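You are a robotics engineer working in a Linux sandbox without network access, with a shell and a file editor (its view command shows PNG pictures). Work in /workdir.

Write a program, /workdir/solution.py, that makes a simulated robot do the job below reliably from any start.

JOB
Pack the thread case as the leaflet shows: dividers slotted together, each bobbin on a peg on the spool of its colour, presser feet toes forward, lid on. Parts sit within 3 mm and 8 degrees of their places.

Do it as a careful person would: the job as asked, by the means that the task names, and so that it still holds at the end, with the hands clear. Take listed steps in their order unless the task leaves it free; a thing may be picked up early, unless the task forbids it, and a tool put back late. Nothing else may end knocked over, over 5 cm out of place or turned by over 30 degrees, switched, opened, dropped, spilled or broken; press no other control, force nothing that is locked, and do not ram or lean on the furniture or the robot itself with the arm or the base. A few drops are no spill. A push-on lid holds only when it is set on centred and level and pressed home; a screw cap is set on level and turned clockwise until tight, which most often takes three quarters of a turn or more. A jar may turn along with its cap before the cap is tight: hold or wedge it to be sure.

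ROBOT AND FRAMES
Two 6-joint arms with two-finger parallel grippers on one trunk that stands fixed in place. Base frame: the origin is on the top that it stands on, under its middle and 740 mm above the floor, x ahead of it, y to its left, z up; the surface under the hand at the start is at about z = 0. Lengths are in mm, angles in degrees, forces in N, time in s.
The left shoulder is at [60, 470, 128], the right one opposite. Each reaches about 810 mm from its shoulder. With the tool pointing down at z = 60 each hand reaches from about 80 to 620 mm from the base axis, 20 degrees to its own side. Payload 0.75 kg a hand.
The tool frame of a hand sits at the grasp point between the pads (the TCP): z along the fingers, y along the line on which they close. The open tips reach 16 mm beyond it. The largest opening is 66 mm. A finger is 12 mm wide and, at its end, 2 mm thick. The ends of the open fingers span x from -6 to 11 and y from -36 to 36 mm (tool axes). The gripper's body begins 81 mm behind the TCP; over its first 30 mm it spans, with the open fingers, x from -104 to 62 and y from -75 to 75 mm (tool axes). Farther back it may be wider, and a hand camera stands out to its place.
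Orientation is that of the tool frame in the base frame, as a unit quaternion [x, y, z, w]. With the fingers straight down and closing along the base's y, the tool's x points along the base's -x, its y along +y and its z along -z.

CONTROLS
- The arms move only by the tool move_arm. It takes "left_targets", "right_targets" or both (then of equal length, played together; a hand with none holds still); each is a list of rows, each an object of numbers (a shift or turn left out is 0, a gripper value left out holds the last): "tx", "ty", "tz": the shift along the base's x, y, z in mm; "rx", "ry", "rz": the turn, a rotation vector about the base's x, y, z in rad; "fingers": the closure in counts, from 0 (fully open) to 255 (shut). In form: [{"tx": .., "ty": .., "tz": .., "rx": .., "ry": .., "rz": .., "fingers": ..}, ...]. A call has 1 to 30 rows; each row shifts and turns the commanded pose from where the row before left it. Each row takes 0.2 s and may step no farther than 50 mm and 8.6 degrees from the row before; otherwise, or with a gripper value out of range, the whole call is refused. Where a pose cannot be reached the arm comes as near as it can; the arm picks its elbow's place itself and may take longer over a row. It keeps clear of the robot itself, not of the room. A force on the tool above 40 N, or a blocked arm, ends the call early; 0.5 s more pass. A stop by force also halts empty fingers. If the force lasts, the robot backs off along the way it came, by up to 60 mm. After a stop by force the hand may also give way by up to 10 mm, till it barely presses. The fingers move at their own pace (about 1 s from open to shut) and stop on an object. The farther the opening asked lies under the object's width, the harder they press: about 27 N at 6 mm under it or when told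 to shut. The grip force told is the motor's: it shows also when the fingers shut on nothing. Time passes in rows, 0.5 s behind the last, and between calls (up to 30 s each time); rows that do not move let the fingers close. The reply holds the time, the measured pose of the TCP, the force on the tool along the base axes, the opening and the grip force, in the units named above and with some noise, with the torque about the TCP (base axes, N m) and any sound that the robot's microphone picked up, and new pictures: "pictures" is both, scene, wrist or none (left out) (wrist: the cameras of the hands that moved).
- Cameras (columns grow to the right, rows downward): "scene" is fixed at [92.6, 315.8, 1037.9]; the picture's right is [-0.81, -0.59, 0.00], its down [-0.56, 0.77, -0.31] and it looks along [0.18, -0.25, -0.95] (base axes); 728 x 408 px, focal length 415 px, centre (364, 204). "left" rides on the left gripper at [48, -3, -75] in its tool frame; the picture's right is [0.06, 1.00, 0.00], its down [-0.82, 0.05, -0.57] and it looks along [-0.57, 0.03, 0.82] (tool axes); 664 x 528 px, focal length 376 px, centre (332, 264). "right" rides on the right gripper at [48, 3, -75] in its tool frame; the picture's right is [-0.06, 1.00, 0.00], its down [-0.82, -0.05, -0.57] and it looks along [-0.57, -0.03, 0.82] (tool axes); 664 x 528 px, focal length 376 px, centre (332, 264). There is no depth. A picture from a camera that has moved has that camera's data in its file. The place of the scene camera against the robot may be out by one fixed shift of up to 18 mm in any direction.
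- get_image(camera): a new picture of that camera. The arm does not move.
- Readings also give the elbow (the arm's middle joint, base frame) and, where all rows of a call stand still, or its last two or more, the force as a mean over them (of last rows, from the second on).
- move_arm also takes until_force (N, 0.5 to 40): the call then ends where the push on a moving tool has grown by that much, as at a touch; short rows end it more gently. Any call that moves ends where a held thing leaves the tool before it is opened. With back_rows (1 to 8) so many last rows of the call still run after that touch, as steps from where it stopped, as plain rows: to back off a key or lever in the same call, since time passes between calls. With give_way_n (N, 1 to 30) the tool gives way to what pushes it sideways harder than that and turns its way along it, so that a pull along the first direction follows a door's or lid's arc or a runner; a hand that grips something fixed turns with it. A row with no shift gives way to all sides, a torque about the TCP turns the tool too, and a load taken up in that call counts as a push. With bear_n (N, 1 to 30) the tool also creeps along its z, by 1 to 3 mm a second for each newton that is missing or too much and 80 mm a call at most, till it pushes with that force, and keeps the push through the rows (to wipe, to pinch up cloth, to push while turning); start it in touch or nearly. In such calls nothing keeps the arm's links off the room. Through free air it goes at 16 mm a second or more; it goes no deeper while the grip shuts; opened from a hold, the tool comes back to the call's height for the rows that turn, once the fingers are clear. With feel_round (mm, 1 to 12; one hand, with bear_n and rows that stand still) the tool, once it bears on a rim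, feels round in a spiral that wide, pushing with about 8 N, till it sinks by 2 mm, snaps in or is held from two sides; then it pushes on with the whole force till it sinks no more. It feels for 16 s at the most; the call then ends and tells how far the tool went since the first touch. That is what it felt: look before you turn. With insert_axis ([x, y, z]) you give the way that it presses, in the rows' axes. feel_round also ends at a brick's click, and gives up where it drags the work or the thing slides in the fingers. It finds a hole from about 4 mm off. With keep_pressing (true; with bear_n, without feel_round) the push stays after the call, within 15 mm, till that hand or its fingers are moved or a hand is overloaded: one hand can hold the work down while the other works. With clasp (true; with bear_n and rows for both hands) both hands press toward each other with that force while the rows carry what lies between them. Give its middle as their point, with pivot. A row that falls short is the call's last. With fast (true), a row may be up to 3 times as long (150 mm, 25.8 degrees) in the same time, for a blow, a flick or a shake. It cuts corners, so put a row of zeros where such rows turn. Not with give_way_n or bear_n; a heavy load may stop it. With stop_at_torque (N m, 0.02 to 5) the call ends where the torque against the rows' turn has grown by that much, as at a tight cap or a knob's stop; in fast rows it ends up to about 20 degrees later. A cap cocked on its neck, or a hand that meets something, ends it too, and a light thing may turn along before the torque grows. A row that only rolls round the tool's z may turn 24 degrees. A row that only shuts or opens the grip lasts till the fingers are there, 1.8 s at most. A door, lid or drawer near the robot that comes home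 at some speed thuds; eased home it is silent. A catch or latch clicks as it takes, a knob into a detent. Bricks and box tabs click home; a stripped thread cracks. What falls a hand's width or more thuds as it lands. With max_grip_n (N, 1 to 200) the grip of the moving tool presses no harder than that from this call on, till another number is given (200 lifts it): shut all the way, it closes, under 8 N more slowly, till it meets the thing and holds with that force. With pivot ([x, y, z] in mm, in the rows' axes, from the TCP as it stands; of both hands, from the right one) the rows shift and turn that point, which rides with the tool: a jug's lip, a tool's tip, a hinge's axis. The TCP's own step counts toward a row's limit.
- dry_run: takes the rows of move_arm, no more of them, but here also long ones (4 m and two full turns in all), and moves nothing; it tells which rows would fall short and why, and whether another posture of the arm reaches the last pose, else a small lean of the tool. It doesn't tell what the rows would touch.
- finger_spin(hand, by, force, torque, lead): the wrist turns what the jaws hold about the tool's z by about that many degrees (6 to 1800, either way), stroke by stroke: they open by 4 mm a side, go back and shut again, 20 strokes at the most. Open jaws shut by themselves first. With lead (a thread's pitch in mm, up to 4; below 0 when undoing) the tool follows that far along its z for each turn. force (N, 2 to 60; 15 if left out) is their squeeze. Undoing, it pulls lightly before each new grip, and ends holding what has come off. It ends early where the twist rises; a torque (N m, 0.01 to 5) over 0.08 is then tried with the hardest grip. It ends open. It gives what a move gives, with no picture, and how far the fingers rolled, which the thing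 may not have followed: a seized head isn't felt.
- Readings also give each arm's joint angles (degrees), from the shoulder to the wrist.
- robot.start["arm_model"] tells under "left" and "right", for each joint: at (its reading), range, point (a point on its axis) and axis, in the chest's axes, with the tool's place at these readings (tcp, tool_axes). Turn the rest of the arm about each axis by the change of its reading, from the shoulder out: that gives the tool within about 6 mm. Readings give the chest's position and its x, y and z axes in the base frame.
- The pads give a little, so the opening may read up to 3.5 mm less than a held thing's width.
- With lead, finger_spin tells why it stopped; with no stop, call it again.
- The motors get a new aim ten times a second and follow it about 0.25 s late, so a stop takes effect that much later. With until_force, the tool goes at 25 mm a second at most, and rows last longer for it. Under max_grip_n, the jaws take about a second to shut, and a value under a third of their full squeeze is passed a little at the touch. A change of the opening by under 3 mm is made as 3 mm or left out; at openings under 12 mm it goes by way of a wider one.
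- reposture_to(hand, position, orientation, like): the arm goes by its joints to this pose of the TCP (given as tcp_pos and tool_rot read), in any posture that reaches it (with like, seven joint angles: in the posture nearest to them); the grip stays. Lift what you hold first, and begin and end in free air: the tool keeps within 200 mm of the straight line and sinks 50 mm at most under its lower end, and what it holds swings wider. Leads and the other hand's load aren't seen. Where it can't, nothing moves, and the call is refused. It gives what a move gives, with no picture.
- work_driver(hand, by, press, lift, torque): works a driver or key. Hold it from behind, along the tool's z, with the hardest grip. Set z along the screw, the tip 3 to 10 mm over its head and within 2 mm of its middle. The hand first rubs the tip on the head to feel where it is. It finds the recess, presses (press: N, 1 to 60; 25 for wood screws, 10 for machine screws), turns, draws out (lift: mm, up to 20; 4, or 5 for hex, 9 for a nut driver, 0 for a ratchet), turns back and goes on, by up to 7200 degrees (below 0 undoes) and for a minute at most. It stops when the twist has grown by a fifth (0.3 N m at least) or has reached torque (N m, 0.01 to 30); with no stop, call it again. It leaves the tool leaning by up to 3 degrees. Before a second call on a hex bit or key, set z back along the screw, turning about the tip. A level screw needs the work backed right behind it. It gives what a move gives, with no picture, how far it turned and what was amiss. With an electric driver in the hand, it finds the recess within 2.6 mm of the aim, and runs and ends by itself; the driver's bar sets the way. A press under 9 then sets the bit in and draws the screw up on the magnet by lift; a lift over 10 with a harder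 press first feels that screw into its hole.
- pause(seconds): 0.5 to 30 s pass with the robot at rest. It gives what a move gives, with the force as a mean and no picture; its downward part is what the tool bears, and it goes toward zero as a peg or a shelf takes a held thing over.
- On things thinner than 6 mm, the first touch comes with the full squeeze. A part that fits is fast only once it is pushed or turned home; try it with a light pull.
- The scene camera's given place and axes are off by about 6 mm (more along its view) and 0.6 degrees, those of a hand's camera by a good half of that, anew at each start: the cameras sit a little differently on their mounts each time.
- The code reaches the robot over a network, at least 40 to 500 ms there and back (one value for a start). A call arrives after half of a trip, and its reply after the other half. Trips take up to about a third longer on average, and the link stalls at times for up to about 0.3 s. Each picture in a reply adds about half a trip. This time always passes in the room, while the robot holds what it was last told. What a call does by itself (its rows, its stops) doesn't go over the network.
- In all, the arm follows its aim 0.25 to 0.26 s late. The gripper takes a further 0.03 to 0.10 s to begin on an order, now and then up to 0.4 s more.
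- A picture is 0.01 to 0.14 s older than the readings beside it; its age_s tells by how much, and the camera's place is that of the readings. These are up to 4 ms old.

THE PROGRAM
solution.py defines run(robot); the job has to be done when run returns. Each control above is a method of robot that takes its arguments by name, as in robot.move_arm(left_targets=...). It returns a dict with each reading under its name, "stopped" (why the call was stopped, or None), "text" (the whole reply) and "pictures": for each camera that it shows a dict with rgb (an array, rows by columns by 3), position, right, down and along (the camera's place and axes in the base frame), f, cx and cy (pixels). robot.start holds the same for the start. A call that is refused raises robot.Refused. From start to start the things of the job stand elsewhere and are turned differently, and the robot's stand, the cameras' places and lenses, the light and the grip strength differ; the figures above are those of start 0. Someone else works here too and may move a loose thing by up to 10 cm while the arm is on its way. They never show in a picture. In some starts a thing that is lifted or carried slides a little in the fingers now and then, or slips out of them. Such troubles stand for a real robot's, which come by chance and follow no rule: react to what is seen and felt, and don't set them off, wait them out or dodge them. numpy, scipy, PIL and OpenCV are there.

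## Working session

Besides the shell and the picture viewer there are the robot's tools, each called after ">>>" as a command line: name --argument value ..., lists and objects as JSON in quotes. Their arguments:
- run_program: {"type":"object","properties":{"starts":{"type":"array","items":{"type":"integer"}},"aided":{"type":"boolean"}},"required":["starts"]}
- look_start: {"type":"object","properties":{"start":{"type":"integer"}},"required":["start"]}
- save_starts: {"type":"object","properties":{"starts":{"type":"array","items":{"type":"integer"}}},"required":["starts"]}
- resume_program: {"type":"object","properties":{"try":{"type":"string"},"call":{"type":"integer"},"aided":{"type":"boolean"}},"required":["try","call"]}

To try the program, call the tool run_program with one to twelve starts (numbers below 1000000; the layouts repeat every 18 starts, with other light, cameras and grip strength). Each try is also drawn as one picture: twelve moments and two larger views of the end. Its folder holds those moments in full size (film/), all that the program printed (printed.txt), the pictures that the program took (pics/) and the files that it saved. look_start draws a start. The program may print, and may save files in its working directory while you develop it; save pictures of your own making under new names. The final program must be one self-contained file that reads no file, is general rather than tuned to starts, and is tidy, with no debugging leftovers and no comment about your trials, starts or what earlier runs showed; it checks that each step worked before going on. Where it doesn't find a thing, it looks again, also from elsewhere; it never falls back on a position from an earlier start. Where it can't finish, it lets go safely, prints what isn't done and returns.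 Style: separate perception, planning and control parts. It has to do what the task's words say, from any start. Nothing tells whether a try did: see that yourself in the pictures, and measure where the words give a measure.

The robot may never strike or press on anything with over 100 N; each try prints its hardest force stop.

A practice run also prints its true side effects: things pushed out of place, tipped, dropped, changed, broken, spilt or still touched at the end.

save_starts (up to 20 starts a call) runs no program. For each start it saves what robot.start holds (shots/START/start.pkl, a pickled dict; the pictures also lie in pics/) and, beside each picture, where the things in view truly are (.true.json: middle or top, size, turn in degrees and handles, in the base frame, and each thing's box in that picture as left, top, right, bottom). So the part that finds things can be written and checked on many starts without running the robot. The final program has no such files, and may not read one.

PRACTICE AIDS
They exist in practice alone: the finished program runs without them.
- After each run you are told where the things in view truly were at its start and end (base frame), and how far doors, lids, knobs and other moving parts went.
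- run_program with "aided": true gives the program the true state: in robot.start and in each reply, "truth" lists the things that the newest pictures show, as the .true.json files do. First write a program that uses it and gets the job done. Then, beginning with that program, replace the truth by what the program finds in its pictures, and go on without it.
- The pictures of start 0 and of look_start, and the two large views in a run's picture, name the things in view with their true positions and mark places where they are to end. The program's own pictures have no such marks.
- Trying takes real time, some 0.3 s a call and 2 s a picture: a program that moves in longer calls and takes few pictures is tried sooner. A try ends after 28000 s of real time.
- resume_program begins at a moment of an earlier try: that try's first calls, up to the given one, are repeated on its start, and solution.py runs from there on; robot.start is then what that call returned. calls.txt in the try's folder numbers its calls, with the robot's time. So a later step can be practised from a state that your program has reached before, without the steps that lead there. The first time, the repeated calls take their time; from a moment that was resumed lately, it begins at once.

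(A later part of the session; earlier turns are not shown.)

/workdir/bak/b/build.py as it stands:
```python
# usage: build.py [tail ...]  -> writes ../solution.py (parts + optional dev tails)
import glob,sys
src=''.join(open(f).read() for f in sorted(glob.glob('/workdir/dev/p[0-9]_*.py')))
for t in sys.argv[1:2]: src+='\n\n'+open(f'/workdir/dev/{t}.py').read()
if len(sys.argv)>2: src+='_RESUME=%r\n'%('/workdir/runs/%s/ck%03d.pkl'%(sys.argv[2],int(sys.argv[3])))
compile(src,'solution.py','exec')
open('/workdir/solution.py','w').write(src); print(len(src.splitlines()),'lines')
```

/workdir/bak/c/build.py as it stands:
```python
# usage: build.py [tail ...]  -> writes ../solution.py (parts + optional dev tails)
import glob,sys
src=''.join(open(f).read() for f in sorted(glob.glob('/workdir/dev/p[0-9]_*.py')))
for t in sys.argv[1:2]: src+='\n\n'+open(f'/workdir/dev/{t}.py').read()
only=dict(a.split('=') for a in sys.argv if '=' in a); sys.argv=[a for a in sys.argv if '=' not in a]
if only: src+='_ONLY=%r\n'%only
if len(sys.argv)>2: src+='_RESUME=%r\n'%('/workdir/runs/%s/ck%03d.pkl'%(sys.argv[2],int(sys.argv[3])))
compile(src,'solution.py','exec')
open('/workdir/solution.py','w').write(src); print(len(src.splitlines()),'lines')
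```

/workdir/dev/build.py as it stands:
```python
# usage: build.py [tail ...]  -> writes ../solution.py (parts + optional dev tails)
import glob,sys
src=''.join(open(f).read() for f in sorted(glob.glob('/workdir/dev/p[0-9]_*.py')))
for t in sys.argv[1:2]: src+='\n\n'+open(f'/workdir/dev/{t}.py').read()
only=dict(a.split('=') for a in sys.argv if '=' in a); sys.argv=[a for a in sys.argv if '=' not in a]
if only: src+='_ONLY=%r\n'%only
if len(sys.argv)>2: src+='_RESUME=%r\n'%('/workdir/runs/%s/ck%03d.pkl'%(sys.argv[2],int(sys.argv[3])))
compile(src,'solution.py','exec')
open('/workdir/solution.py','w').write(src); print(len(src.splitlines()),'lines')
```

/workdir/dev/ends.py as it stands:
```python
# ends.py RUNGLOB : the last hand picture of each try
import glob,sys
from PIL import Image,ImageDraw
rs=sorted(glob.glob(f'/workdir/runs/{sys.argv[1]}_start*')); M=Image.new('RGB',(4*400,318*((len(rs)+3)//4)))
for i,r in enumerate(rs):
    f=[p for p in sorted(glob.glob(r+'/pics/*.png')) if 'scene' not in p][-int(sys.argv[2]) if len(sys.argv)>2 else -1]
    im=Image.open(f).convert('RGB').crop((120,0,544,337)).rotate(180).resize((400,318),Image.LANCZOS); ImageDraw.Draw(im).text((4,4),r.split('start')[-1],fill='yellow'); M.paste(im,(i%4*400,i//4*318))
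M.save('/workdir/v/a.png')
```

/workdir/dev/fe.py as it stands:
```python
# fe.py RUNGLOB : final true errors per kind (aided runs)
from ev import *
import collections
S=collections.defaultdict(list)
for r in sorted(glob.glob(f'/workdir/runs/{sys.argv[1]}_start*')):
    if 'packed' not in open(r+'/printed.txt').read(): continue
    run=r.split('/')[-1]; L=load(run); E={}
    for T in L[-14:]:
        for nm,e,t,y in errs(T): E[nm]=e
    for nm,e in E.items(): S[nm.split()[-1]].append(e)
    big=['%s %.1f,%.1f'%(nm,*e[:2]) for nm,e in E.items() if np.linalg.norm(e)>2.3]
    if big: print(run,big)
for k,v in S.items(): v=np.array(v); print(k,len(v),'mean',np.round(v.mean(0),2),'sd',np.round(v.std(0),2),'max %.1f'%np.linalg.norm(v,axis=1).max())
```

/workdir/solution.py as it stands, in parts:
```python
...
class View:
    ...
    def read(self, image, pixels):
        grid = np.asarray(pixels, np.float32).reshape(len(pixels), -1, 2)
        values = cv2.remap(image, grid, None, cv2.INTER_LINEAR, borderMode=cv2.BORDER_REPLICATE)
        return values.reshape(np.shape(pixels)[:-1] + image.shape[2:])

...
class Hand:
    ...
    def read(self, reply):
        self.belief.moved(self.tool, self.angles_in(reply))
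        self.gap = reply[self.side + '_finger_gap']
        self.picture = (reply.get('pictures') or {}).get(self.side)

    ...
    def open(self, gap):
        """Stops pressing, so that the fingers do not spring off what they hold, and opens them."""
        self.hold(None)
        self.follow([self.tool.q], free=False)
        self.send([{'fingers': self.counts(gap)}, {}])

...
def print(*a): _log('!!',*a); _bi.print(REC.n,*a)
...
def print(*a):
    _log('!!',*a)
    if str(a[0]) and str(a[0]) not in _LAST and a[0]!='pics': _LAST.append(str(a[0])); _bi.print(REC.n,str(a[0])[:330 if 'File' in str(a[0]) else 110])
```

>>> run_program --starts '[225,227,229,230,231,232,233,241,235,237,239,244]' --aided true

```text
start 225: the program ran to its end; ended at 1098 s after 474 calls; force stops 0; side effects: none; picture: runs/041_start225/film.png
truly, at the start (base frame, mm): thread case middle [348.0, 50.0, 15.0], turned -90.0 degrees; long divider middle [501.0, 332.0, 22.0], turned -80.0 degrees; short divider middle [422.0, 318.0, 22.0], turned -80.0 degrees; short divider middle [461.0, 325.0, 22.0], turned -80.0 degrees; red spool middle [112.0, 187.0, 29.0], turned 73.0 degrees; bobbin peg middle [459.0, -71.0, 19.0], turned 68.0 degrees; red bobbin middle [268.0, 252.0, 30.0], turned -90.0 degrees; teal spool middle [353.0, 328.0, 29.0], turned -78.0 degrees; bobbin peg middle [173.0, 117.0, 19.0], turned 145.0 degrees; teal bobbin middle [268.0, 368.0, 30.0], turned -90.0 degrees; purple spool middle [172.0, 347.0, 29.0], turned 157.0 degrees; bobbin peg middle [444.0, 194.0, 19.0], turned -42.0 degrees; purple bobbin middle [268.0, 310.0, 30.0], turned -90.0 degrees; foot block middle [307.0, -256.0, 19.0], turned -67.0 degrees; gold presser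 foot middle [247.0, 85.0, 19.0], turned -178.0 degrees; white presser foot middle [334.0, 213.0, 19.0], turned 178.0 degrees
truly, at the end (base frame, mm): thread case middle [348.0, 49.0, 15.0], turned -89.0 degrees; long divider middle [348.0, 49.0, 18.0], turned -89.0 degrees; short divider middle [349.0, 15.0, 18.0], turned 1.0 degrees; short divider middle [348.0, 83.0, 18.0], turned -179.0 degrees; red spool middle [379.0, 116.0, 35.0], turned 103.0 degrees; red bobbin middle [379.0, 116.0, 79.0], turned -89.0 degrees; teal spool middle [379.0, 50.0, 35.0], turned -122.0 degrees; teal bobbin middle [379.0, 49.0, 79.0], turned -119.0 degrees; purple spool middle [381.0, -18.0, 35.0], turned -96.0 degrees; purple bobbin middle [381.0, -18.0, 79.0], turned -46.0 degrees; foot block middle [321.0, 49.0, 25.0], turned -90.0 degrees; gold presser foot middle [320.0, 68.0, 53.0], turned -90.0 degrees; white presser foot middle [320.0, 49.0, 53.0], turned -90.0 degrees; black presser foot middle [320.0, 30.0, 53.0], turned -90.0 degrees; oil bottle middle [318.0, 116.0, 45.0], turned 175.0 degrees; pin tin middle [318.0, -19.0, 29.0], turned -13.0 degrees
79 the short divider does not go home
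474 The thread case is packed.

start 227: the program ran to its end; ended at 1026 s after 440 calls; force stops 0; side effects: none; picture: runs/041_start227/film.png
truly, at the start (base frame, mm): thread case middle [235.0, -126.0, 15.0], turned -7.0 degrees; long divider middle [436.0, 226.0, 22.0], turned -96.0 degrees; short divider middle [356.0, 234.0, 22.0], turned -96.0 degrees; short divider middle [396.0, 230.0, 22.0], turned -96.0 degrees; red spool middle [444.0, 379.0, 29.0], turned -137.0 degrees; bobbin peg middle [266.0, 249.0, 19.0], turned -168.0 degrees; red bobbin middle [203.0, 143.0, 30.0], turned -72.0 degrees; teal spool middle [211.0, 15.0, 29.0], turned -171.0 degrees; bobbin peg middle [297.0, 44.0, 19.0], turned 119.0 degrees; teal bobbin middle [168.0, 253.0, 30.0], turned -72.0 degrees; purple spool middle [362.0, 28.0, 29.0], turned -30.0 degrees; bobbin peg middle [427.0, 67.0, 19.0], turned 137.0 degrees; purple bobbin middle [185.0, 198.0, 30.0], turned -72.0 degrees; foot block middle [229.0, -343.0, 19.0], turned 98.0 degrees; gold presser foot middle [200.0, -443.0, 19.0], turned 113.0 degrees; white presser foot middle [127.0, -270.0, 19.0], turned 106.0 degrees
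truly, at the end (base frame, mm): thread case middle [236.0, -126.0, 15.0], turned -7.0 degrees; long divider middle [236.0, -126.0, 18.0], turned -7.0 degrees; short divider middle [203.0, -121.0, 18.0], turned -97.0 degrees; short divider middle [270.0, -130.0, 18.0], turned -97.0 degrees; red spool middle [174.0, -88.0, 35.0], turned -129.0 degrees; red bobbin middle [174.0, -87.0, 79.0], turned -23.0 degrees; teal spool middle [240.0, -95.0, 35.0], turned -178.0 degrees; teal bobbin middle [240.0, -95.0, 79.0], turned -140.0 degrees; purple spool middle [308.0, -102.0, 35.0], turned -38.0 degrees; purple bobbin middle [308.0, -102.0, 79.0], turned -22.0 degrees; foot block middle [233.0, -154.0, 25.0], turned 173.0 degrees; gold presser foot middle [214.0, -152.0, 53.0], turned -7.0 degrees; white presser foot middle [232.0, -155.0, 53.0], turned -7.0 degrees; black presser foot middle [251.0, -157.0, 53.0], turned -6.0 degrees; oil bottle middle [166.0, -148.0, 45.0], turned 151.0 degrees; pin tin middle [300.0, -165.0, 29.0], turned -160.0 degrees
293 the purple bobbin is not where it was
440 The thread case is packed.

start 229: the program ran to its end; ended at 1058 s after 502 calls; force stops 0; side effects: none; picture: runs/041_start229/film.png
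truly, at the start (base frame, mm): thread case middle [276.0, 51.0, 15.0], turned -29.0 degrees; long divider middle [455.0, 338.0, 22.0], turned -119.0 degrees; short divider middle [385.0, 377.0, 22.0], turned -119.0 degrees; short divider middle [420.0, 358.0, 22.0], turned -119.0 degrees; red spool middle [486.0, 200.0, 29.0], turned -64.0 degrees; bobbin peg middle [419.0, 127.0, 10.0], turned -90.0 degrees; red bobbin middle [292.0, 233.0, 30.0], turned -87.0 degrees; teal spool middle [585.0, 360.0, 29.0], turned -177.0 degrees; bobbin peg middle [387.0, -94.0, 19.0], turned 143.0 degrees; teal bobbin middle [285.0, 348.0, 30.0], turned -87.0 degrees; purple spool middle [99.0, 322.0, 29.0], turned -116.0 degrees; bobbin peg middle [442.0, -70.0, 19.0], turned -141.0 degrees; purple bobbin middle [288.0, 290.0, 30.0], turned -87.0 degrees; foot block middle [174.0, -301.0, 19.0], turned -119.0 degrees; gold presser foot middle [198.0, -147.0, 19.0], turned -110.0 degrees; white presser foot middle [358.0, -146.0, 19.0], turned -83.0 degrees
truly, at the end (base frame, mm): thread case middle [276.0, 54.0, 15.0], turned -29.0 degrees; long divider middle [276.0, 54.0, 18.0], turned 151.0 degrees; short divider middle [246.0, 70.0, 18.0], turned -119.0 degrees; short divider middle [306.0, 37.0, 18.0], turned -119.0 degrees; red spool middle [232.0, 114.0, 35.0], turned -91.0 degrees; red bobbin middle [233.0, 113.0, 79.0], turned -103.0 degrees; teal spool middle [291.0, 81.0, 35.0], turned 139.0 degrees; teal bobbin middle [291.0, 82.0, 79.0], turned -119.0 degrees; purple spool middle [350.0, 49.0, 35.0], turned -39.0 degrees; purple bobbin middle [350.0, 49.0, 79.0], turned -103.0 degrees; foot block middle [261.0, 29.0, 25.0], turned 151.0 degrees; gold presser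 foot middle [245.0, 37.0, 53.0], turned -29.0 degrees; oil bottle middle [203.0, 61.0, 45.0], turned -49.0 degrees; pin tin middle [319.0, -6.0, 29.0], turned -89.0 degrees; case lid middle [276.0, 54.0, 72.0], turned -29.0 degrees; cone holder middle [363.0, -520.0, 23.0], turned -90.0 degrees
502 The thread case is packed.

start 230: the program ran to its end; ended at 918 s after 436 calls; force stops 0; side effects: none; picture: runs/041_start230/film.png
truly, at the start (base frame, mm): thread case middle [264.0, 16.0, 15.0], turned 2.0 degrees; long divider middle [517.0, 321.0, 22.0], turned -91.0 degrees; short divider middle [437.0, 322.0, 22.0], turned -91.0 degrees; short divider middle [477.0, 322.0, 22.0], turned -91.0 degrees; red spool middle [312.0, 505.0, 29.0], turned -23.0 degrees; bobbin peg middle [67.0, 131.0, 19.0], turned 69.0 degrees; red bobbin middle [346.0, 247.0, 30.0], turned -76.0 degrees; teal spool middle [460.0, 158.0, 29.0], turned -144.0 degrees; bobbin peg middle [413.0, 64.0, 10.0], turned 83.0 degrees; teal bobbin middle [318.0, 360.0, 30.0], turned -76.0 degrees; purple spool middle [402.0, 495.0, 29.0], turned 50.0 degrees; bobbin peg middle [195.0, 143.0, 19.0], turned 151.0 degrees; purple bobbin middle [332.0, 303.0, 30.0], turned -76.0 degrees; foot block middle [256.0, -338.0, 19.0], turned 110.0 degrees; white presser foot middle [167.0, -243.0, 19.0], turned -47.0 degrees; black presser foot middle [233.0, -124.0, 19.0], turned -88.0 degrees
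truly, at the end (base frame, mm): thread case middle [264.0, 16.0, 15.0], turned 3.0 degrees; long divider middle [263.0, 16.0, 18.0], turned -177.0 degrees; short divider middle [297.0, 18.0, 18.0], turned 93.0 degrees; short divider middle [230.0, 15.0, 18.0], turned 93.0 degrees; red spool middle [196.0, 44.0, 35.0], turned -110.0 degrees; red bobbin middle [196.0, 43.0, 79.0], turned -101.0 degrees; teal spool middle [262.0, 48.0, 35.0], turned -172.0 degrees; teal bobbin middle [262.0, 48.0, 79.0], turned -117.0 degrees; purple spool middle [329.0, 51.0, 35.0], turned 8.0 degrees; purple bobbin middle [330.0, 51.0, 79.0], turned -102.0 degrees; foot block middle [265.0, -13.0, 25.0], turned -177.0 degrees; gold presser foot middle [246.0, -14.0, 53.0], turned 3.0 degrees; white presser foot middle [265.0, -12.0, 53.0], turned 2.0 degrees; black presser foot middle [284.0, -13.0, 53.0], turned 3.0 degrees; oil bottle middle [198.0, -18.0, 45.0], turned -74.0 degrees; pin tin middle [332.0, -13.0, 29.0], turned -28.0 degrees
436 The thread case is packed.

start 231: the program ran to its end; ended at 936 s after 425 calls; force stops 0; side effects: none; picture: runs/041_start231/film.png
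truly, at the start (base frame, mm): thread case middle [348.0, -50.0, 15.0], turned -90.0 degrees; long divider middle [493.0, 253.0, 22.0], turned -87.0 degrees; short divider middle [413.0, 249.0, 22.0], turned -87.0 degrees; short divider middle [453.0, 251.0, 22.0], turned -87.0 degrees; red spool middle [144.0, -32.0, 29.0], turned 54.0 degrees; bobbin peg middle [366.0, -230.0, 19.0], turned -52.0 degrees; red bobbin middle [160.0, 144.0, 30.0], turned -99.0 degrees; teal spool middle [335.0, 192.0, 29.0], turned -118.0 degrees; bobbin peg middle [422.0, 125.0, 19.0], turned -132.0 degrees; teal bobbin middle [178.0, 258.0, 30.0], turned -99.0 degrees; purple spool middle [319.0, 295.0, 29.0], turned 55.0 degrees; bobbin peg middle [492.0, -184.0, 19.0], turned 74.0 degrees; purple bobbin middle [169.0, 201.0, 30.0], turned -99.0 degrees; foot block middle [269.0, -389.0, 19.0], turned 137.0 degrees; gold presser foot middle [310.0, -269.0, 19.0], turned 110.0 degrees; white presser foot middle [354.0, -184.0, 19.0], turned -105.0 degrees
truly, at the end (base frame, mm): thread case middle [347.0, -49.0, 15.0], turned -91.0 degrees; short divider middle [348.0, -16.0, 18.0], turned 179.0 degrees; short divider middle [347.0, -83.0, 18.0], turned 179.0 degrees; red spool middle [378.0, 17.0, 35.0], turned 85.0 degrees; teal spool middle [379.0, -50.0, 35.0], turned -59.0 degrees; teal bobbin middle [379.0, -50.0, 79.0], turned -61.0 degrees; purple spool middle [378.0, -117.0, 35.0], turned 115.0 degrees; purple bobbin middle [378.0, -117.0, 79.0], turned -32.0 degrees; foot block middle [319.0, -48.0, 25.0], turned 89.0 degrees; gold presser foot middle [319.0, -28.0, 53.0], turned -91.0 degrees; white presser foot middle [318.0, -47.0, 53.0], turned -91.0 degrees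; black presser foot middle [319.0, -67.0, 53.0], turned -91.0 degrees; oil bottle middle [316.0, 18.0, 45.0], turned -140.0 degrees; pin tin middle [315.0, -115.0, 29.0], turned 135.0 degrees; case lid middle [348.0, -49.0, 72.0], turned -91.0 degrees; cone dish middle [270.0, -535.0, 9.0], turned -90.0 degrees
243 the purple bobbin does not go home
425 The thread case is packed.

start 232: the program ran to its end; ended at 900 s after 391 calls; force stops 0; side effects: none; picture: runs/041_start232/film.png
truly, at the start (base frame, mm): thread case middle [308.0, 84.0, 15.0], turned -79.0 degrees; long divider middle [525.0, 344.0, 22.0], turned -93.0 degrees; short divider middle [445.0, 349.0, 22.0], turned -93.0 degrees; short divider middle [485.0, 346.0, 22.0], turned -93.0 degrees; red spool middle [262.0, 507.0, 29.0], turned 32.0 degrees; bobbin peg middle [151.0, 109.0, 19.0], turned -156.0 degrees; red bobbin middle [220.0, 268.0, 30.0], turned -101.0 degrees; teal spool middle [380.0, 255.0, 29.0], turned -175.0 degrees; bobbin peg middle [274.0, -168.0, 19.0], turned -82.0 degrees; teal bobbin middle [241.0, 382.0, 30.0], turned -101.0 degrees; purple spool middle [64.0, 218.0, 29.0], turned -6.0 degrees; bobbin peg middle [221.0, -127.0, 19.0], turned 76.0 degrees; purple bobbin middle [231.0, 325.0, 30.0], turned -101.0 degrees; foot block middle [204.0, -224.0, 19.0], turned -92.0 degrees; gold presser foot middle [281.0, -322.0, 19.0], turned 162.0 degrees; white presser foot middle [227.0, -327.0, 19.0], turned -31.0 degrees
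truly, at the end (base frame, mm): thread case middle [309.0, 83.0, 15.0], turned -79.0 degrees; long divider middle [309.0, 83.0, 18.0], turned -79.0 degrees; short divider middle [316.0, 50.0, 18.0], turned -169.0 degrees; short divider middle [303.0, 117.0, 18.0], turned -169.0 degrees; red spool middle [328.0, 154.0, 35.0], turned -32.0 degrees; red bobbin middle [328.0, 155.0, 79.0], turned -94.0 degrees; teal spool middle [341.0, 89.0, 35.0], turned 149.0 degrees; teal bobbin middle [341.0, 89.0, 79.0], turned -124.0 degrees; purple spool middle [353.0, 23.0, 35.0], turned 65.0 degrees; purple bobbin middle [354.0, 23.0, 79.0], turned -19.0 degrees; foot block middle [282.0, 79.0, 25.0], turned -79.0 degrees; gold presser foot middle [279.0, 98.0, 53.0], turned -79.0 degrees; white presser foot middle [281.0, 80.0, 53.0], turned -80.0 degrees; black presser foot middle [285.0, 61.0, 53.0], turned -79.0 degrees; oil bottle middle [266.0, 143.0, 45.0], turned -36.0 degrees; pin tin middle [292.0, 12.0, 29.0], turned 0.0 degrees
391 The thread case is packed.

start 233: the program ran to its end; ended at 971 s after 428 calls; force stops 0; side effects: none; picture: runs/041_start233/film.png
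truly, at the start (base frame, mm): thread case middle [263.0, 13.0, 15.0], turned 90.0 degrees; long divider middle [428.0, 296.0, 22.0], turned -102.0 degrees; short divider middle [350.0, 313.0, 22.0], turned -102.0 degrees; short divider middle [389.0, 305.0, 22.0], turned -102.0 degrees; red spool middle [158.0, 253.0, 29.0], turned 4.0 degrees; bobbin peg middle [63.0, 145.0, 19.0], turned -8.0 degrees; red bobbin middle [259.0, 211.0, 30.0], turned -76.0 degrees; teal spool middle [318.0, 454.0, 29.0], turned 59.0 degrees; bobbin peg middle [285.0, -137.0, 19.0], turned -73.0 degrees; teal bobbin middle [232.0, 324.0, 30.0], turned -76.0 degrees; purple spool middle [564.0, 311.0, 29.0], turned 135.0 degrees; bobbin peg middle [456.0, 144.0, 19.0], turned 36.0 degrees; purple bobbin middle [246.0, 267.0, 30.0], turned -76.0 degrees; foot block middle [76.0, -310.0, 19.0], turned 69.0 degrees; gold presser foot middle [148.0, -112.0, 19.0], turned -135.0 degrees; white presser foot middle [288.0, -251.0, 19.0], turned -110.0 degrees
truly, at the end (base frame, mm): thread case middle [265.0, 12.0, 15.0], turned 90.0 degrees; long divider middle [265.0, 12.0, 18.0], turned -90.0 degrees; short divider middle [264.0, 46.0, 18.0], turned -180.0 degrees; short divider middle [265.0, -22.0, 18.0], turned -180.0 degrees; red spool middle [234.0, -56.0, 35.0], turned 95.0 degrees; red bobbin middle [234.0, -55.0, 79.0], turned 0.0 degrees; teal spool middle [234.0, 12.0, 35.0], turned 0.0 degrees; teal bobbin middle [234.0, 12.0, 79.0], turned -105.0 degrees; purple spool middle [233.0, 79.0, 35.0], turned 106.0 degrees; purple bobbin middle [233.0, 79.0, 79.0], turned -90.0 degrees; foot block middle [293.0, 12.0, 25.0], turned 91.0 degrees; gold presser foot middle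 [294.0, -7.0, 53.0], turned 91.0 degrees; black presser foot middle [293.0, 31.0, 53.0], turned 90.0 degrees; oil bottle middle [295.0, -56.0, 45.0], turned -28.0 degrees; pin tin middle [297.0, 78.0, 29.0], turned -45.0 degrees; case lid middle [265.0, 12.0, 72.0], turned 90.0 degrees
428 The thread case is packed.

start 241: the program ran to its end; ended at 1058 s after 476 calls; force stops 0; side effects: none; picture: runs/041_start241/film.png
truly, at the start (base frame, mm): thread case middle [302.0, 35.0, 15.0], turned 180.0 degrees; long divider middle [471.0, 375.0, 22.0], turned -94.0 degrees; short divider middle [391.0, 380.0, 22.0], turned -94.0 degrees; short divider middle [431.0, 378.0, 22.0], turned -94.0 degrees; red spool middle [395.0, 253.0, 29.0], turned -85.0 degrees; bobbin peg middle [489.0, -106.0, 19.0], turned 76.0 degrees; red bobbin middle [303.0, 264.0, 30.0], turned -68.0 degrees; teal spool middle [297.0, 181.0, 29.0], turned 42.0 degrees; bobbin peg middle [633.0, 311.0, 19.0], turned -44.0 degrees; teal bobbin middle [260.0, 372.0, 30.0], turned -68.0 degrees; purple spool middle [275.0, 499.0, 29.0], turned -106.0 degrees; bobbin peg middle [420.0, 150.0, 19.0], turned 4.0 degrees; purple bobbin middle [282.0, 318.0, 30.0], turned -68.0 degrees; foot block middle [329.0, -103.0, 19.0], turned 174.0 degrees; gold presser foot middle [414.0, -116.0, 19.0], turned 1.0 degrees; white presser foot middle [203.0, -180.0, 19.0], turned -172.0 degrees
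truly, at the end (base frame, mm): thread case middle [301.0, 33.0, 15.0], turned 180.0 degrees; long divider middle [301.0, 32.0, 18.0], turned 180.0 degrees; short divider middle [267.0, 33.0, 18.0], turned 90.0 degrees; short divider middle [335.0, 32.0, 18.0], turned -90.0 degrees; red spool middle [369.0, 1.0, 35.0], turned -25.0 degrees; red bobbin middle [370.0, 1.0, 79.0], turned -7.0 degrees; teal spool middle [302.0, 1.0, 35.0], turned 27.0 degrees; teal bobbin middle [302.0, 1.0, 79.0], turned -105.0 degrees; purple spool middle [234.0, 2.0, 35.0], turned 162.0 degrees; purple bobbin middle [233.0, 2.0, 79.0], turned -105.0 degrees; foot block middle [302.0, 61.0, 25.0], turned -2.0 degrees; gold presser foot middle [321.0, 61.0, 53.0], turned 179.0 degrees; white presser foot middle [302.0, 62.0, 53.0], turned 178.0 degrees; black presser foot middle [283.0, 61.0, 53.0], turned 178.0 degrees; oil bottle middle [369.0, 63.0, 45.0], turned 64.0 degrees; pin tin middle [234.0, 64.0, 29.0], turned 17.0 degrees
84 the short divider does not go home
393 the gold foot does not go home
476 The thread case is packed.

start 235: the program ran to its end; ended at 968 s after 467 calls; force stops 0; side effects: none; picture: runs/041_start235/film.png
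truly, at the start (base frame, mm): thread case middle [210.0, -29.0, 15.0], turned 2.0 degrees; long divider middle [518.0, 230.0, 22.0], turned -90.0 degrees; short divider middle [438.0, 230.0, 22.0], turned -90.0 degrees; short divider middle [478.0, 230.0, 22.0], turned -90.0 degrees; red spool middle [432.0, 358.0, 29.0], turned -46.0 degrees; bobbin peg middle [380.0, 136.0, 19.0], turned -13.0 degrees; red bobbin middle [150.0, 103.0, 30.0], turned -100.0 degrees; teal spool middle [419.0, 57.0, 29.0], turned 124.0 degrees; bobbin peg middle [275.0, -253.0, 19.0], turned 5.0 degrees; teal bobbin middle [170.0, 218.0, 30.0], turned -100.0 degrees; purple spool middle [325.0, 194.0, 29.0], turned 161.0 degrees; bobbin peg middle [498.0, 102.0, 19.0], turned -11.0 degrees; purple bobbin middle [160.0, 160.0, 30.0], turned -100.0 degrees; foot block middle [341.0, -227.0, 19.0], turned 176.0 degrees; gold presser foot middle [199.0, -253.0, 19.0], turned 107.0 degrees; white presser foot middle [299.0, -351.0, 19.0], turned 162.0 degrees
truly, at the end (base frame, mm): thread case middle [210.0, -31.0, 15.0], turned 2.0 degrees; long divider middle [210.0, -31.0, 18.0], turned -178.0 degrees; short divider middle [176.0, -32.0, 18.0], turned 92.0 degrees; short divider middle [244.0, -30.0, 18.0], turned -88.0 degrees; red spool middle [142.0, -2.0, 35.0], turned -103.0 degrees; red bobbin middle [142.0, -3.0, 79.0], turned -105.0 degrees; teal spool middle [208.0, 0.0, 35.0], turned 96.0 degrees; teal bobbin middle [209.0, 1.0, 79.0], turned -103.0 degrees; purple spool middle [277.0, 3.0, 35.0], turned 148.0 degrees; purple bobbin middle [277.0, 2.0, 79.0], turned -120.0 degrees; foot block middle [211.0, -60.0, 25.0], turned 2.0 degrees; gold presser foot middle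 [192.0, -61.0, 53.0], turned 2.0 degrees; white presser foot middle [211.0, -59.0, 53.0], turned 2.0 degrees; black presser foot middle [231.0, -59.0, 53.0], turned 2.0 degrees; oil bottle middle [144.0, -65.0, 45.0], turned 107.0 degrees; pin tin middle [278.0, -59.0, 29.0], turned -28.0 degrees
206 the peg does not go home
211 the peg does not sit in the fingers as it should
223 the peg is not where it was
467 The thread case is packed.

start 237: the program ran to its end; ended at 1157 s after 524 calls; force stops 0; side effects: none; picture: runs/041_start237/film.png
truly, at the start (base frame, mm): thread case middle [376.0, 26.0, 15.0], turned 89.0 degrees; long divider middle [518.0, 330.0, 22.0], turned -90.0 degrees; short divider middle [438.0, 330.0, 22.0], turned -90.0 degrees; short divider middle [478.0, 330.0, 22.0], turned -90.0 degrees; bobbin peg middle [255.0, 165.0, 19.0], turned -120.0 degrees; red bobbin middle [174.0, 191.0, 30.0], turned -65.0 degrees; teal spool middle [329.0, 271.0, 29.0], turned -123.0 degrees; bobbin peg middle [496.0, 61.0, 29.0], turned -94.0 degrees; teal bobbin middle [125.0, 296.0, 30.0], turned -65.0 degrees; purple spool middle [369.0, 424.0, 29.0], turned 79.0 degrees; bobbin peg middle [506.0, 187.0, 19.0], turned -152.0 degrees; purple bobbin middle [149.0, 243.0, 30.0], turned -65.0 degrees; foot block middle [44.0, -164.0, 19.0], turned -165.0 degrees; gold presser foot middle [253.0, -111.0, 19.0], turned 173.0 degrees; white presser foot middle [260.0, 63.0, 19.0], turned 148.0 degrees; black presser foot middle [262.0, -281.0, 19.0], turned 143.0 degrees
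truly, at the end (base frame, mm): thread case middle [378.0, 23.0, 15.0], turned 89.0 degrees; long divider middle [377.0, 23.0, 18.0], turned -91.0 degrees; short divider middle [376.0, -10.0, 18.0], turned 179.0 degrees; short divider middle [378.0, 57.0, 18.0], turned 179.0 degrees; red spool middle [346.0, -43.0, 35.0], turned 125.0 degrees; red bobbin middle [345.0, -43.0, 79.0], turned 60.0 degrees; teal spool middle [346.0, 23.0, 35.0], turned -94.0 degrees; teal bobbin middle [346.0, 24.0, 79.0], turned 30.0 degrees; purple spool middle [348.0, 91.0, 35.0], turned 34.0 degrees; purple bobbin middle [348.0, 91.0, 79.0], turned -46.0 degrees; foot block middle [406.0, 23.0, 25.0], turned -92.0 degrees; oil bottle middle [407.0, -44.0, 45.0], turned -134.0 degrees; pin tin middle [410.0, 89.0, 29.0], turned 32.0 degrees; case lid middle [377.0, 23.0, 72.0], turned -91.0 degrees; cone holder middle [363.0, -520.0, 23.0], turned -90.0 degrees; stand mast middle [244.0, -715.0, 25.0], turned -90.0 degrees
85 the short divider does not go home
285 the red spool is not where it was
366 the oil bottle is not where it was
524 The thread case is packed.

start 239: the program ran to its end; ended at 1016 s after 432 calls; force stops 0; side effects: none; picture: runs/041_start239/film.png
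truly, at the start (base frame, mm): thread case middle [343.0, 54.0, 15.0], turned 89.0 degrees; long divider middle [447.0, 426.0, 22.0], turned -78.0 degrees; short divider middle [368.0, 409.0, 22.0], turned -78.0 degrees; short divider middle [408.0, 418.0, 22.0], turned -78.0 degrees; red spool middle [138.0, 174.0, 29.0], turned -67.0 degrees; bobbin peg middle [447.0, 130.0, 10.0], turned 50.0 degrees; red bobbin middle [268.0, 308.0, 30.0], turned -95.0 degrees; teal spool middle [361.0, 218.0, 29.0], turned -105.0 degrees; bobbin peg middle [239.0, 50.0, 19.0], turned -71.0 degrees; teal bobbin middle [279.0, 424.0, 30.0], turned -95.0 degrees; purple spool middle [458.0, 234.0, 29.0], turned -20.0 degrees; bobbin peg middle [450.0, -31.0, 19.0], turned -10.0 degrees; purple bobbin middle [273.0, 366.0, 30.0], turned -95.0 degrees; foot block middle [100.0, -187.0, 19.0], turned -144.0 degrees; gold presser foot middle [256.0, -168.0, 19.0], turned -179.0 degrees; white presser foot middle [199.0, -185.0, 19.0], turned 94.0 degrees
truly, at the end (base frame, mm): thread case middle [346.0, 52.0, 15.0], turned 88.0 degrees; long divider middle [346.0, 52.0, 18.0], turned -92.0 degrees; short divider middle [345.0, 18.0, 18.0], turned 178.0 degrees; short divider middle [347.0, 86.0, 18.0], turned 178.0 degrees; red spool middle [313.0, -15.0, 35.0], turned -38.0 degrees; red bobbin middle [314.0, -15.0, 79.0], turned -5.0 degrees; teal spool middle [316.0, 53.0, 35.0], turned -137.0 degrees; teal bobbin middle [315.0, 53.0, 79.0], turned -136.0 degrees; purple spool middle [318.0, 120.0, 35.0], turned -67.0 degrees; purple bobbin middle [318.0, 120.0, 79.0], turned -122.0 degrees; foot block middle [374.0, 51.0, 25.0], turned 89.0 degrees; oil bottle middle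 [374.0, -16.0, 45.0], turned -179.0 degrees; pin tin middle [379.0, 118.0, 29.0], turned -78.0 degrees; case lid middle [346.0, 52.0, 72.0], turned -92.0 degrees; stand mast middle [244.0, -665.0, 25.0], turned -90.0 degrees; parts board middle [244.0, -660.0, 9.0], turned -90.0 degrees
382 the black foot does not go home
432 The thread case is packed.

start 244: the program ran to its end; ended at 1118 s after 479 calls; force stops 0; side effects: none; picture: runs/041_start244/film.png
truly, at the start (base frame, mm): thread case middle [238.0, -37.0, 15.0], turned 62.0 degrees; long divider middle [507.0, 231.0, 22.0], turned -89.0 degrees; short divider middle [427.0, 229.0, 22.0], turned -89.0 degrees; short divider middle [467.0, 230.0, 22.0], turned -89.0 degrees; red spool middle [455.0, 339.0, 29.0], turned -13.0 degrees; bobbin peg middle [693.0, 205.0, 19.0], turned -127.0 degrees; red bobbin middle [260.0, 144.0, 30.0], turned -91.0 degrees; teal spool middle [277.0, 382.0, 29.0], turned 17.0 degrees; bobbin peg middle [454.0, 75.0, 19.0], turned -90.0 degrees; teal bobbin middle [262.0, 260.0, 30.0], turned -91.0 degrees; purple spool middle [164.0, 194.0, 29.0], turned 74.0 degrees; bobbin peg middle [378.0, 205.0, 19.0], turned -4.0 degrees; purple bobbin middle [261.0, 202.0, 30.0], turned -91.0 degrees; foot block middle [230.0, -403.0, 19.0], turned -15.0 degrees; gold presser foot middle [559.0, -305.0, 19.0], turned -151.0 degrees; black presser foot middle [311.0, -252.0, 19.0], turned -174.0 degrees
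truly, at the end (base frame, mm): thread case middle [240.0, -38.0, 15.0], turned 61.0 degrees; long divider middle [240.0, -37.0, 18.0], turned -119.0 degrees; short divider middle [223.0, -67.0, 18.0], turned -29.0 degrees; short divider middle [256.0, -8.0, 18.0], turned 152.0 degrees; red spool middle [180.0, -82.0, 35.0], turned 3.0 degrees; red bobbin middle [181.0, -82.0, 79.0], turned 151.0 degrees; teal spool middle [212.0, -23.0, 35.0], turned -41.0 degrees; teal bobbin middle [212.0, -24.0, 79.0], turned -119.0 degrees; purple spool middle [244.0, 36.0, 35.0], turned 75.0 degrees; purple bobbin middle [244.0, 37.0, 79.0], turned -104.0 degrees; foot block middle [264.0, -52.0, 25.0], turned -118.0 degrees; gold presser foot middle [256.0, -68.0, 53.0], turned 62.0 degrees; white presser foot middle [264.0, -52.0, 53.0], turned 63.0 degrees; black presser foot middle [273.0, -35.0, 53.0], turned 61.0 degrees; oil bottle middle [235.0, -111.0, 45.0], turned -6.0 degrees; pin tin middle [300.0, 6.0, 29.0], turned -123.0 degrees
82 the short divider does not go home
479 The thread case is packed.
```

```bash
cd /workdir/dev; python build.py; python fe.py 041; python ends.py '041*'; X="BRING|settle|true-est|opening|m case [.-]"; ./lg 041_start235 196 228 "$X|spool [.]" | cut -c1-100; echo;  ./lg 041_start237 283 292 "$X" | cut -c1-100
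```

```text
2579 lines
041_start232 ['gold presser foot -1.4,1.9', 'white presser foot -2.4,0.4']
divider 24 mean [0.   0.35 0.  ] sd [0.52 0.44 0.  ] max 1.5
spool 36 mean [0.02 0.43 0.  ] sd [0.63 0.69 0.  ] max 2.2
peg 12 mean [0.07 0.31 0.  ] sd [0.6  0.86 0.  ] max 1.8
bobbin 36 mean [0.17 0.48 0.  ] sd [0.68 0.77 0.  ] max 2.2
block 12 mean [-0.37  0.38  0.  ] sd [0.53 0.63 0.  ] max 1.7
foot 35 mean [-0.4   0.18  0.  ] sd [0.78 0.82 0.  ] max 2.4
bottle 11 mean [-0.09  0.58  0.  ] sd [0.56 0.92 0.  ] max 2.2
tin 12 mean [-0.08 -0.11  0.5 ] sd [0.6  0.63 0.  ] max 1.7
196 g miss [.8 .5 3.6] F [-.1 .9 3.8]
196 peck failed [-2.0 1.1]
201 g miss [1.1 -1.6 2.5] F [2.0 -5.7 7.8]
202 g miss [1.9 -5.2 7.9] F [.2 -.1 7.9]
203 g miss [.5 -.6 -1.3] F [3.8 -6.9 -3.7]
204 g miss [.6 -.3 -.4] F [-1.3 4.1 2.7]
205 m peg False .32 .31 w27 SHIFT .15/120>.32/118 
205 m case .41 .44 w1 [.2 -.2 -.1 0 0 -.1]
205 m purple spool .31 .51 w17 [-.3 -.1 .4 -.2 0 -.1]
206 g miss [0 -.3 -3.5] F [1.2 .6 -5.4]
206 !! the peg does not go home
208 g miss [-.6 1.1 -3.3] F [.2 .5 -4.5]
209 m peg False .27 03 w32 SHIFT .14/120>.27/153 
209 m case .33 .52 w4 [.6 -.3 -.3 0 0 0]
209 m purple spool .33 .47 w38 [0 .1 .2 0 .1 0]
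210 m peg False .25 07 w34 SHIFT .20/118>.25/159 
211 m peg False .13 01 w32 
211 m case .29 .48 w4 [0 .3 -.2 .1 0 .1]
211 m purple spool .33 .47 w37 [0 0 .1 0 0 0]
211 !! the peg does not sit in the fingers as it should
213 g miss [.5 .4 -1.9] F [-.3 .6 -5.3]
214 m peg False .27 -.10 w32 SHIFT .17/124>.27/158 
215 m peg False .22 07 w33 SHIFT .16/118>.22/153 
216 m peg .16 -.22 w31 [.4 -.6 1.0 -.2 .3 0]
217 m peg .22 -.23 w31 [-.2 .1 .1 .1 .2 0]
219 g miss [.6 0 .6] F [.9 -1.8 3.7]
223 m peg False .27 -.24 w40 SHIFT .12/97>.27/95 
223 !! the peg is not where it was
224 g miss [-.2 .9 -.8] F [.4 1.0 -5.7]
225 find peg 1 .78 [(.78, 296, 108, 90)]
226 find peg 1 1.00 [(1.0, 296, 108, 90)]
226 PICK peg left cost 12.6 [296.4 108.1 9.8] grip [0 0 23.7] 0 lean 22 to purple spool
227 m peg .41 .78 w40 [.3 -.5 0 .1 .1 -.1]
228 m peg .42 .77 w40 [.9 -.2 0 -.2 .1 -.1]

285 m case .45 .48 w15 [-.2 .2 .3 0 0 0]
285 m red spool False .13 04 w12 SHIFT 08/149>.13/144 
285 !! the red spool is not where it was
286 m case .37 .39 w19 [.8 .1 .5 .5 .2 -.3]
286 find case 1 .73 [(.73, 379, 23, 0)]
287 m case .39 .45 w19 [.4 0 .1 .4 .1 -.3]
287 find case 1 .82 [(.82, 379, 24, 0)]
288 find red spool 1 .78 [(.78, 349, -43, 1)]
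289 find red spool 1 .87 [(.87, 348, -43, 1)]
290 PICK teal bobbin left cost .4 [123.8 293.7 23.8] grip [0 0 4.0] 0 lean 7 to peg
291 m bobbin strip .76 .86 w2 [-.4 .2 -2.2 .5 .1 .1]
291 m teal bobbin .44 .22 w40 [-.1 .4 .5 .1 -.1 0]
292 m bobbin strip .71 .82 w2 [.1 -.2 -.8 .3 .1 -.1]
292 m teal bobbin .29 .24 w40 [.3 .3 1.2 -.1 -.1 0]
```

View /workdir/v/a.png

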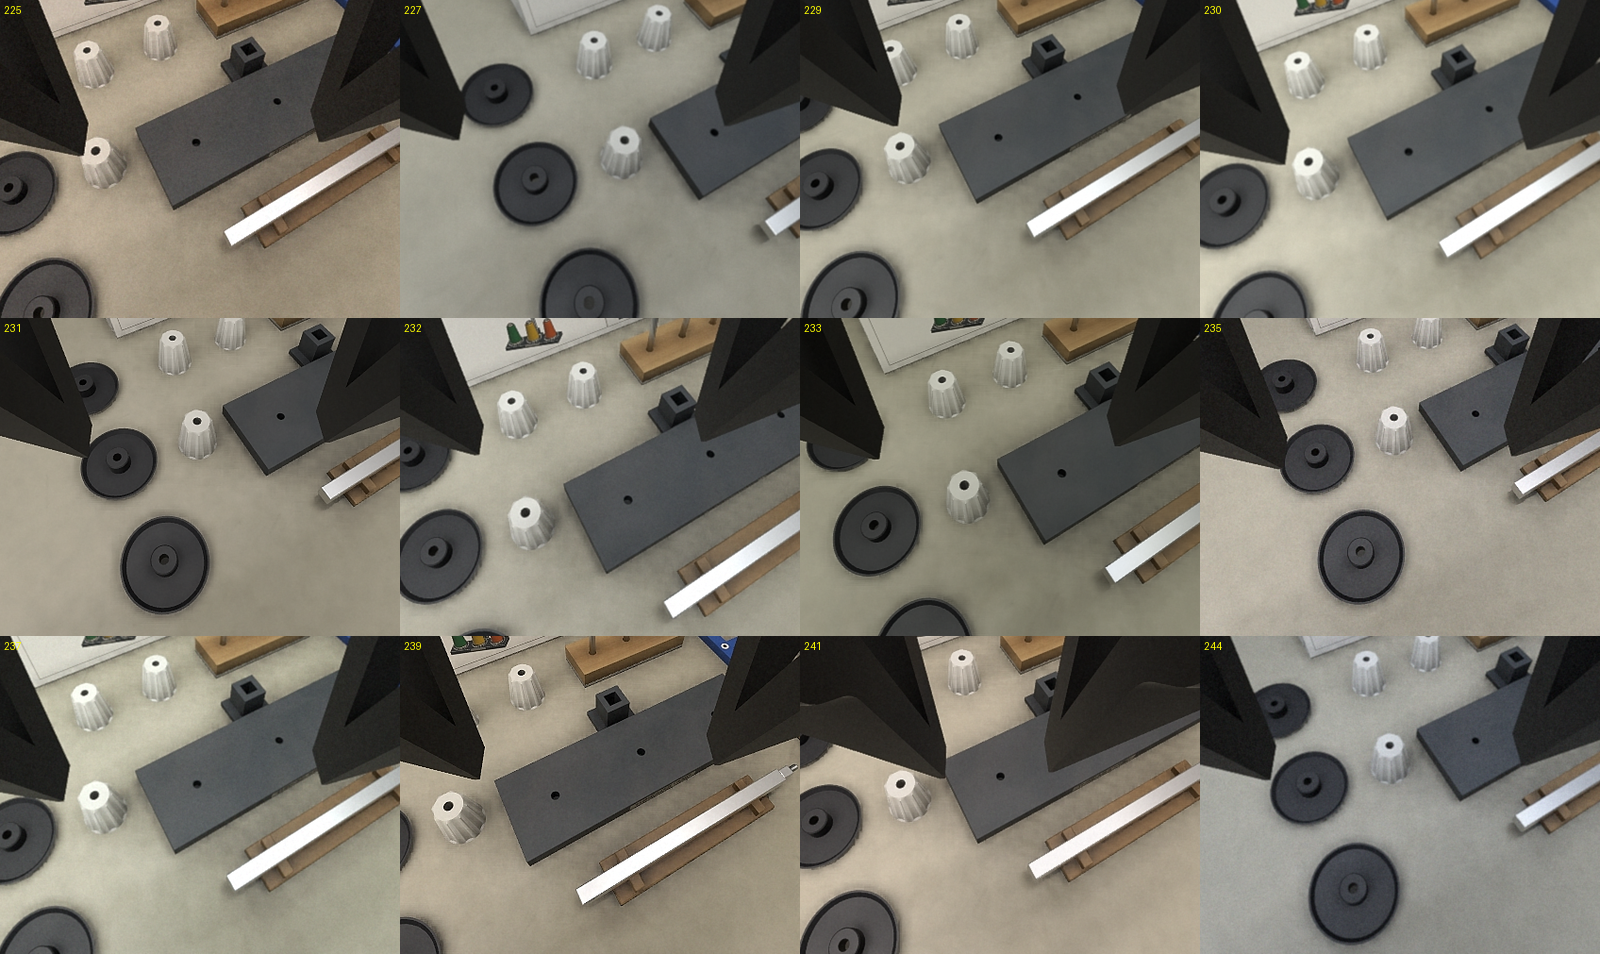

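```bash
cd /workdir; cmp solution.py bak/m/solution.py && echo same; grep -niE "truth|pickle|_log|open\(['\"]|debug|todo|start [0-9]|earlier run" solution.py; python -m pyflakes solution.py 2>&1 | head; sed -n 1,22p solution.py; grep -n "#" solution.py | grep -v "# ==\|# --" | cut -c1-150; python - <<'E'
import ast,re
s=open('/workdir/solution.py').read()
for n in ast.walk(ast.parse(s)):
    if isinstance(n,(ast.FunctionDef,ast.ClassDef)) and len(re.findall(r'\b'+n.name+r'\b',s))<2: print('unused',n.name)
E
```

```text
same
python3.13: No module named pyflakes
"""Packs the thread case as its leaflet shows.

Perception fits models of the parts to the pictures, and keeps one Kalman filter over all poses and the arms' errors.
Planning picks hands, grips and routes on a relief of the table.
Control moves one arm at a time, with a look before and after each step.
"""

import contextlib
import functools
import itertools

import cv2
import numpy as np
from scipy import linalg, ndimage
from scipy.spatial.transform import Rotation


# ============================================================================
# Geometry
# ============================================================================

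def spin(axis, degrees):
19:# Geometry
178:# The arm's kinematics
265:# The parts of the kit (mm; each frame has its origin under the part's middle)
459:# Perception: fitting a shape to the edges in a picture
684:# Perception: one Kalman filter over the arms' errors, the cameras and all things
861:# Perception: finding a shape by its colours
1112:# Perception: the things on the table
1530:# Planning: where a hand fits, how to hold a part, and the way there
1844:# Control: one arm with its gripper and camera
1995:# Control: looking round
2123:# Control: picking parts up and putting them down
2132:    # Row, shift toward the first end, heights of the two ends over the rim, and how widely each of them sways.
2385:# The job
unused run
```

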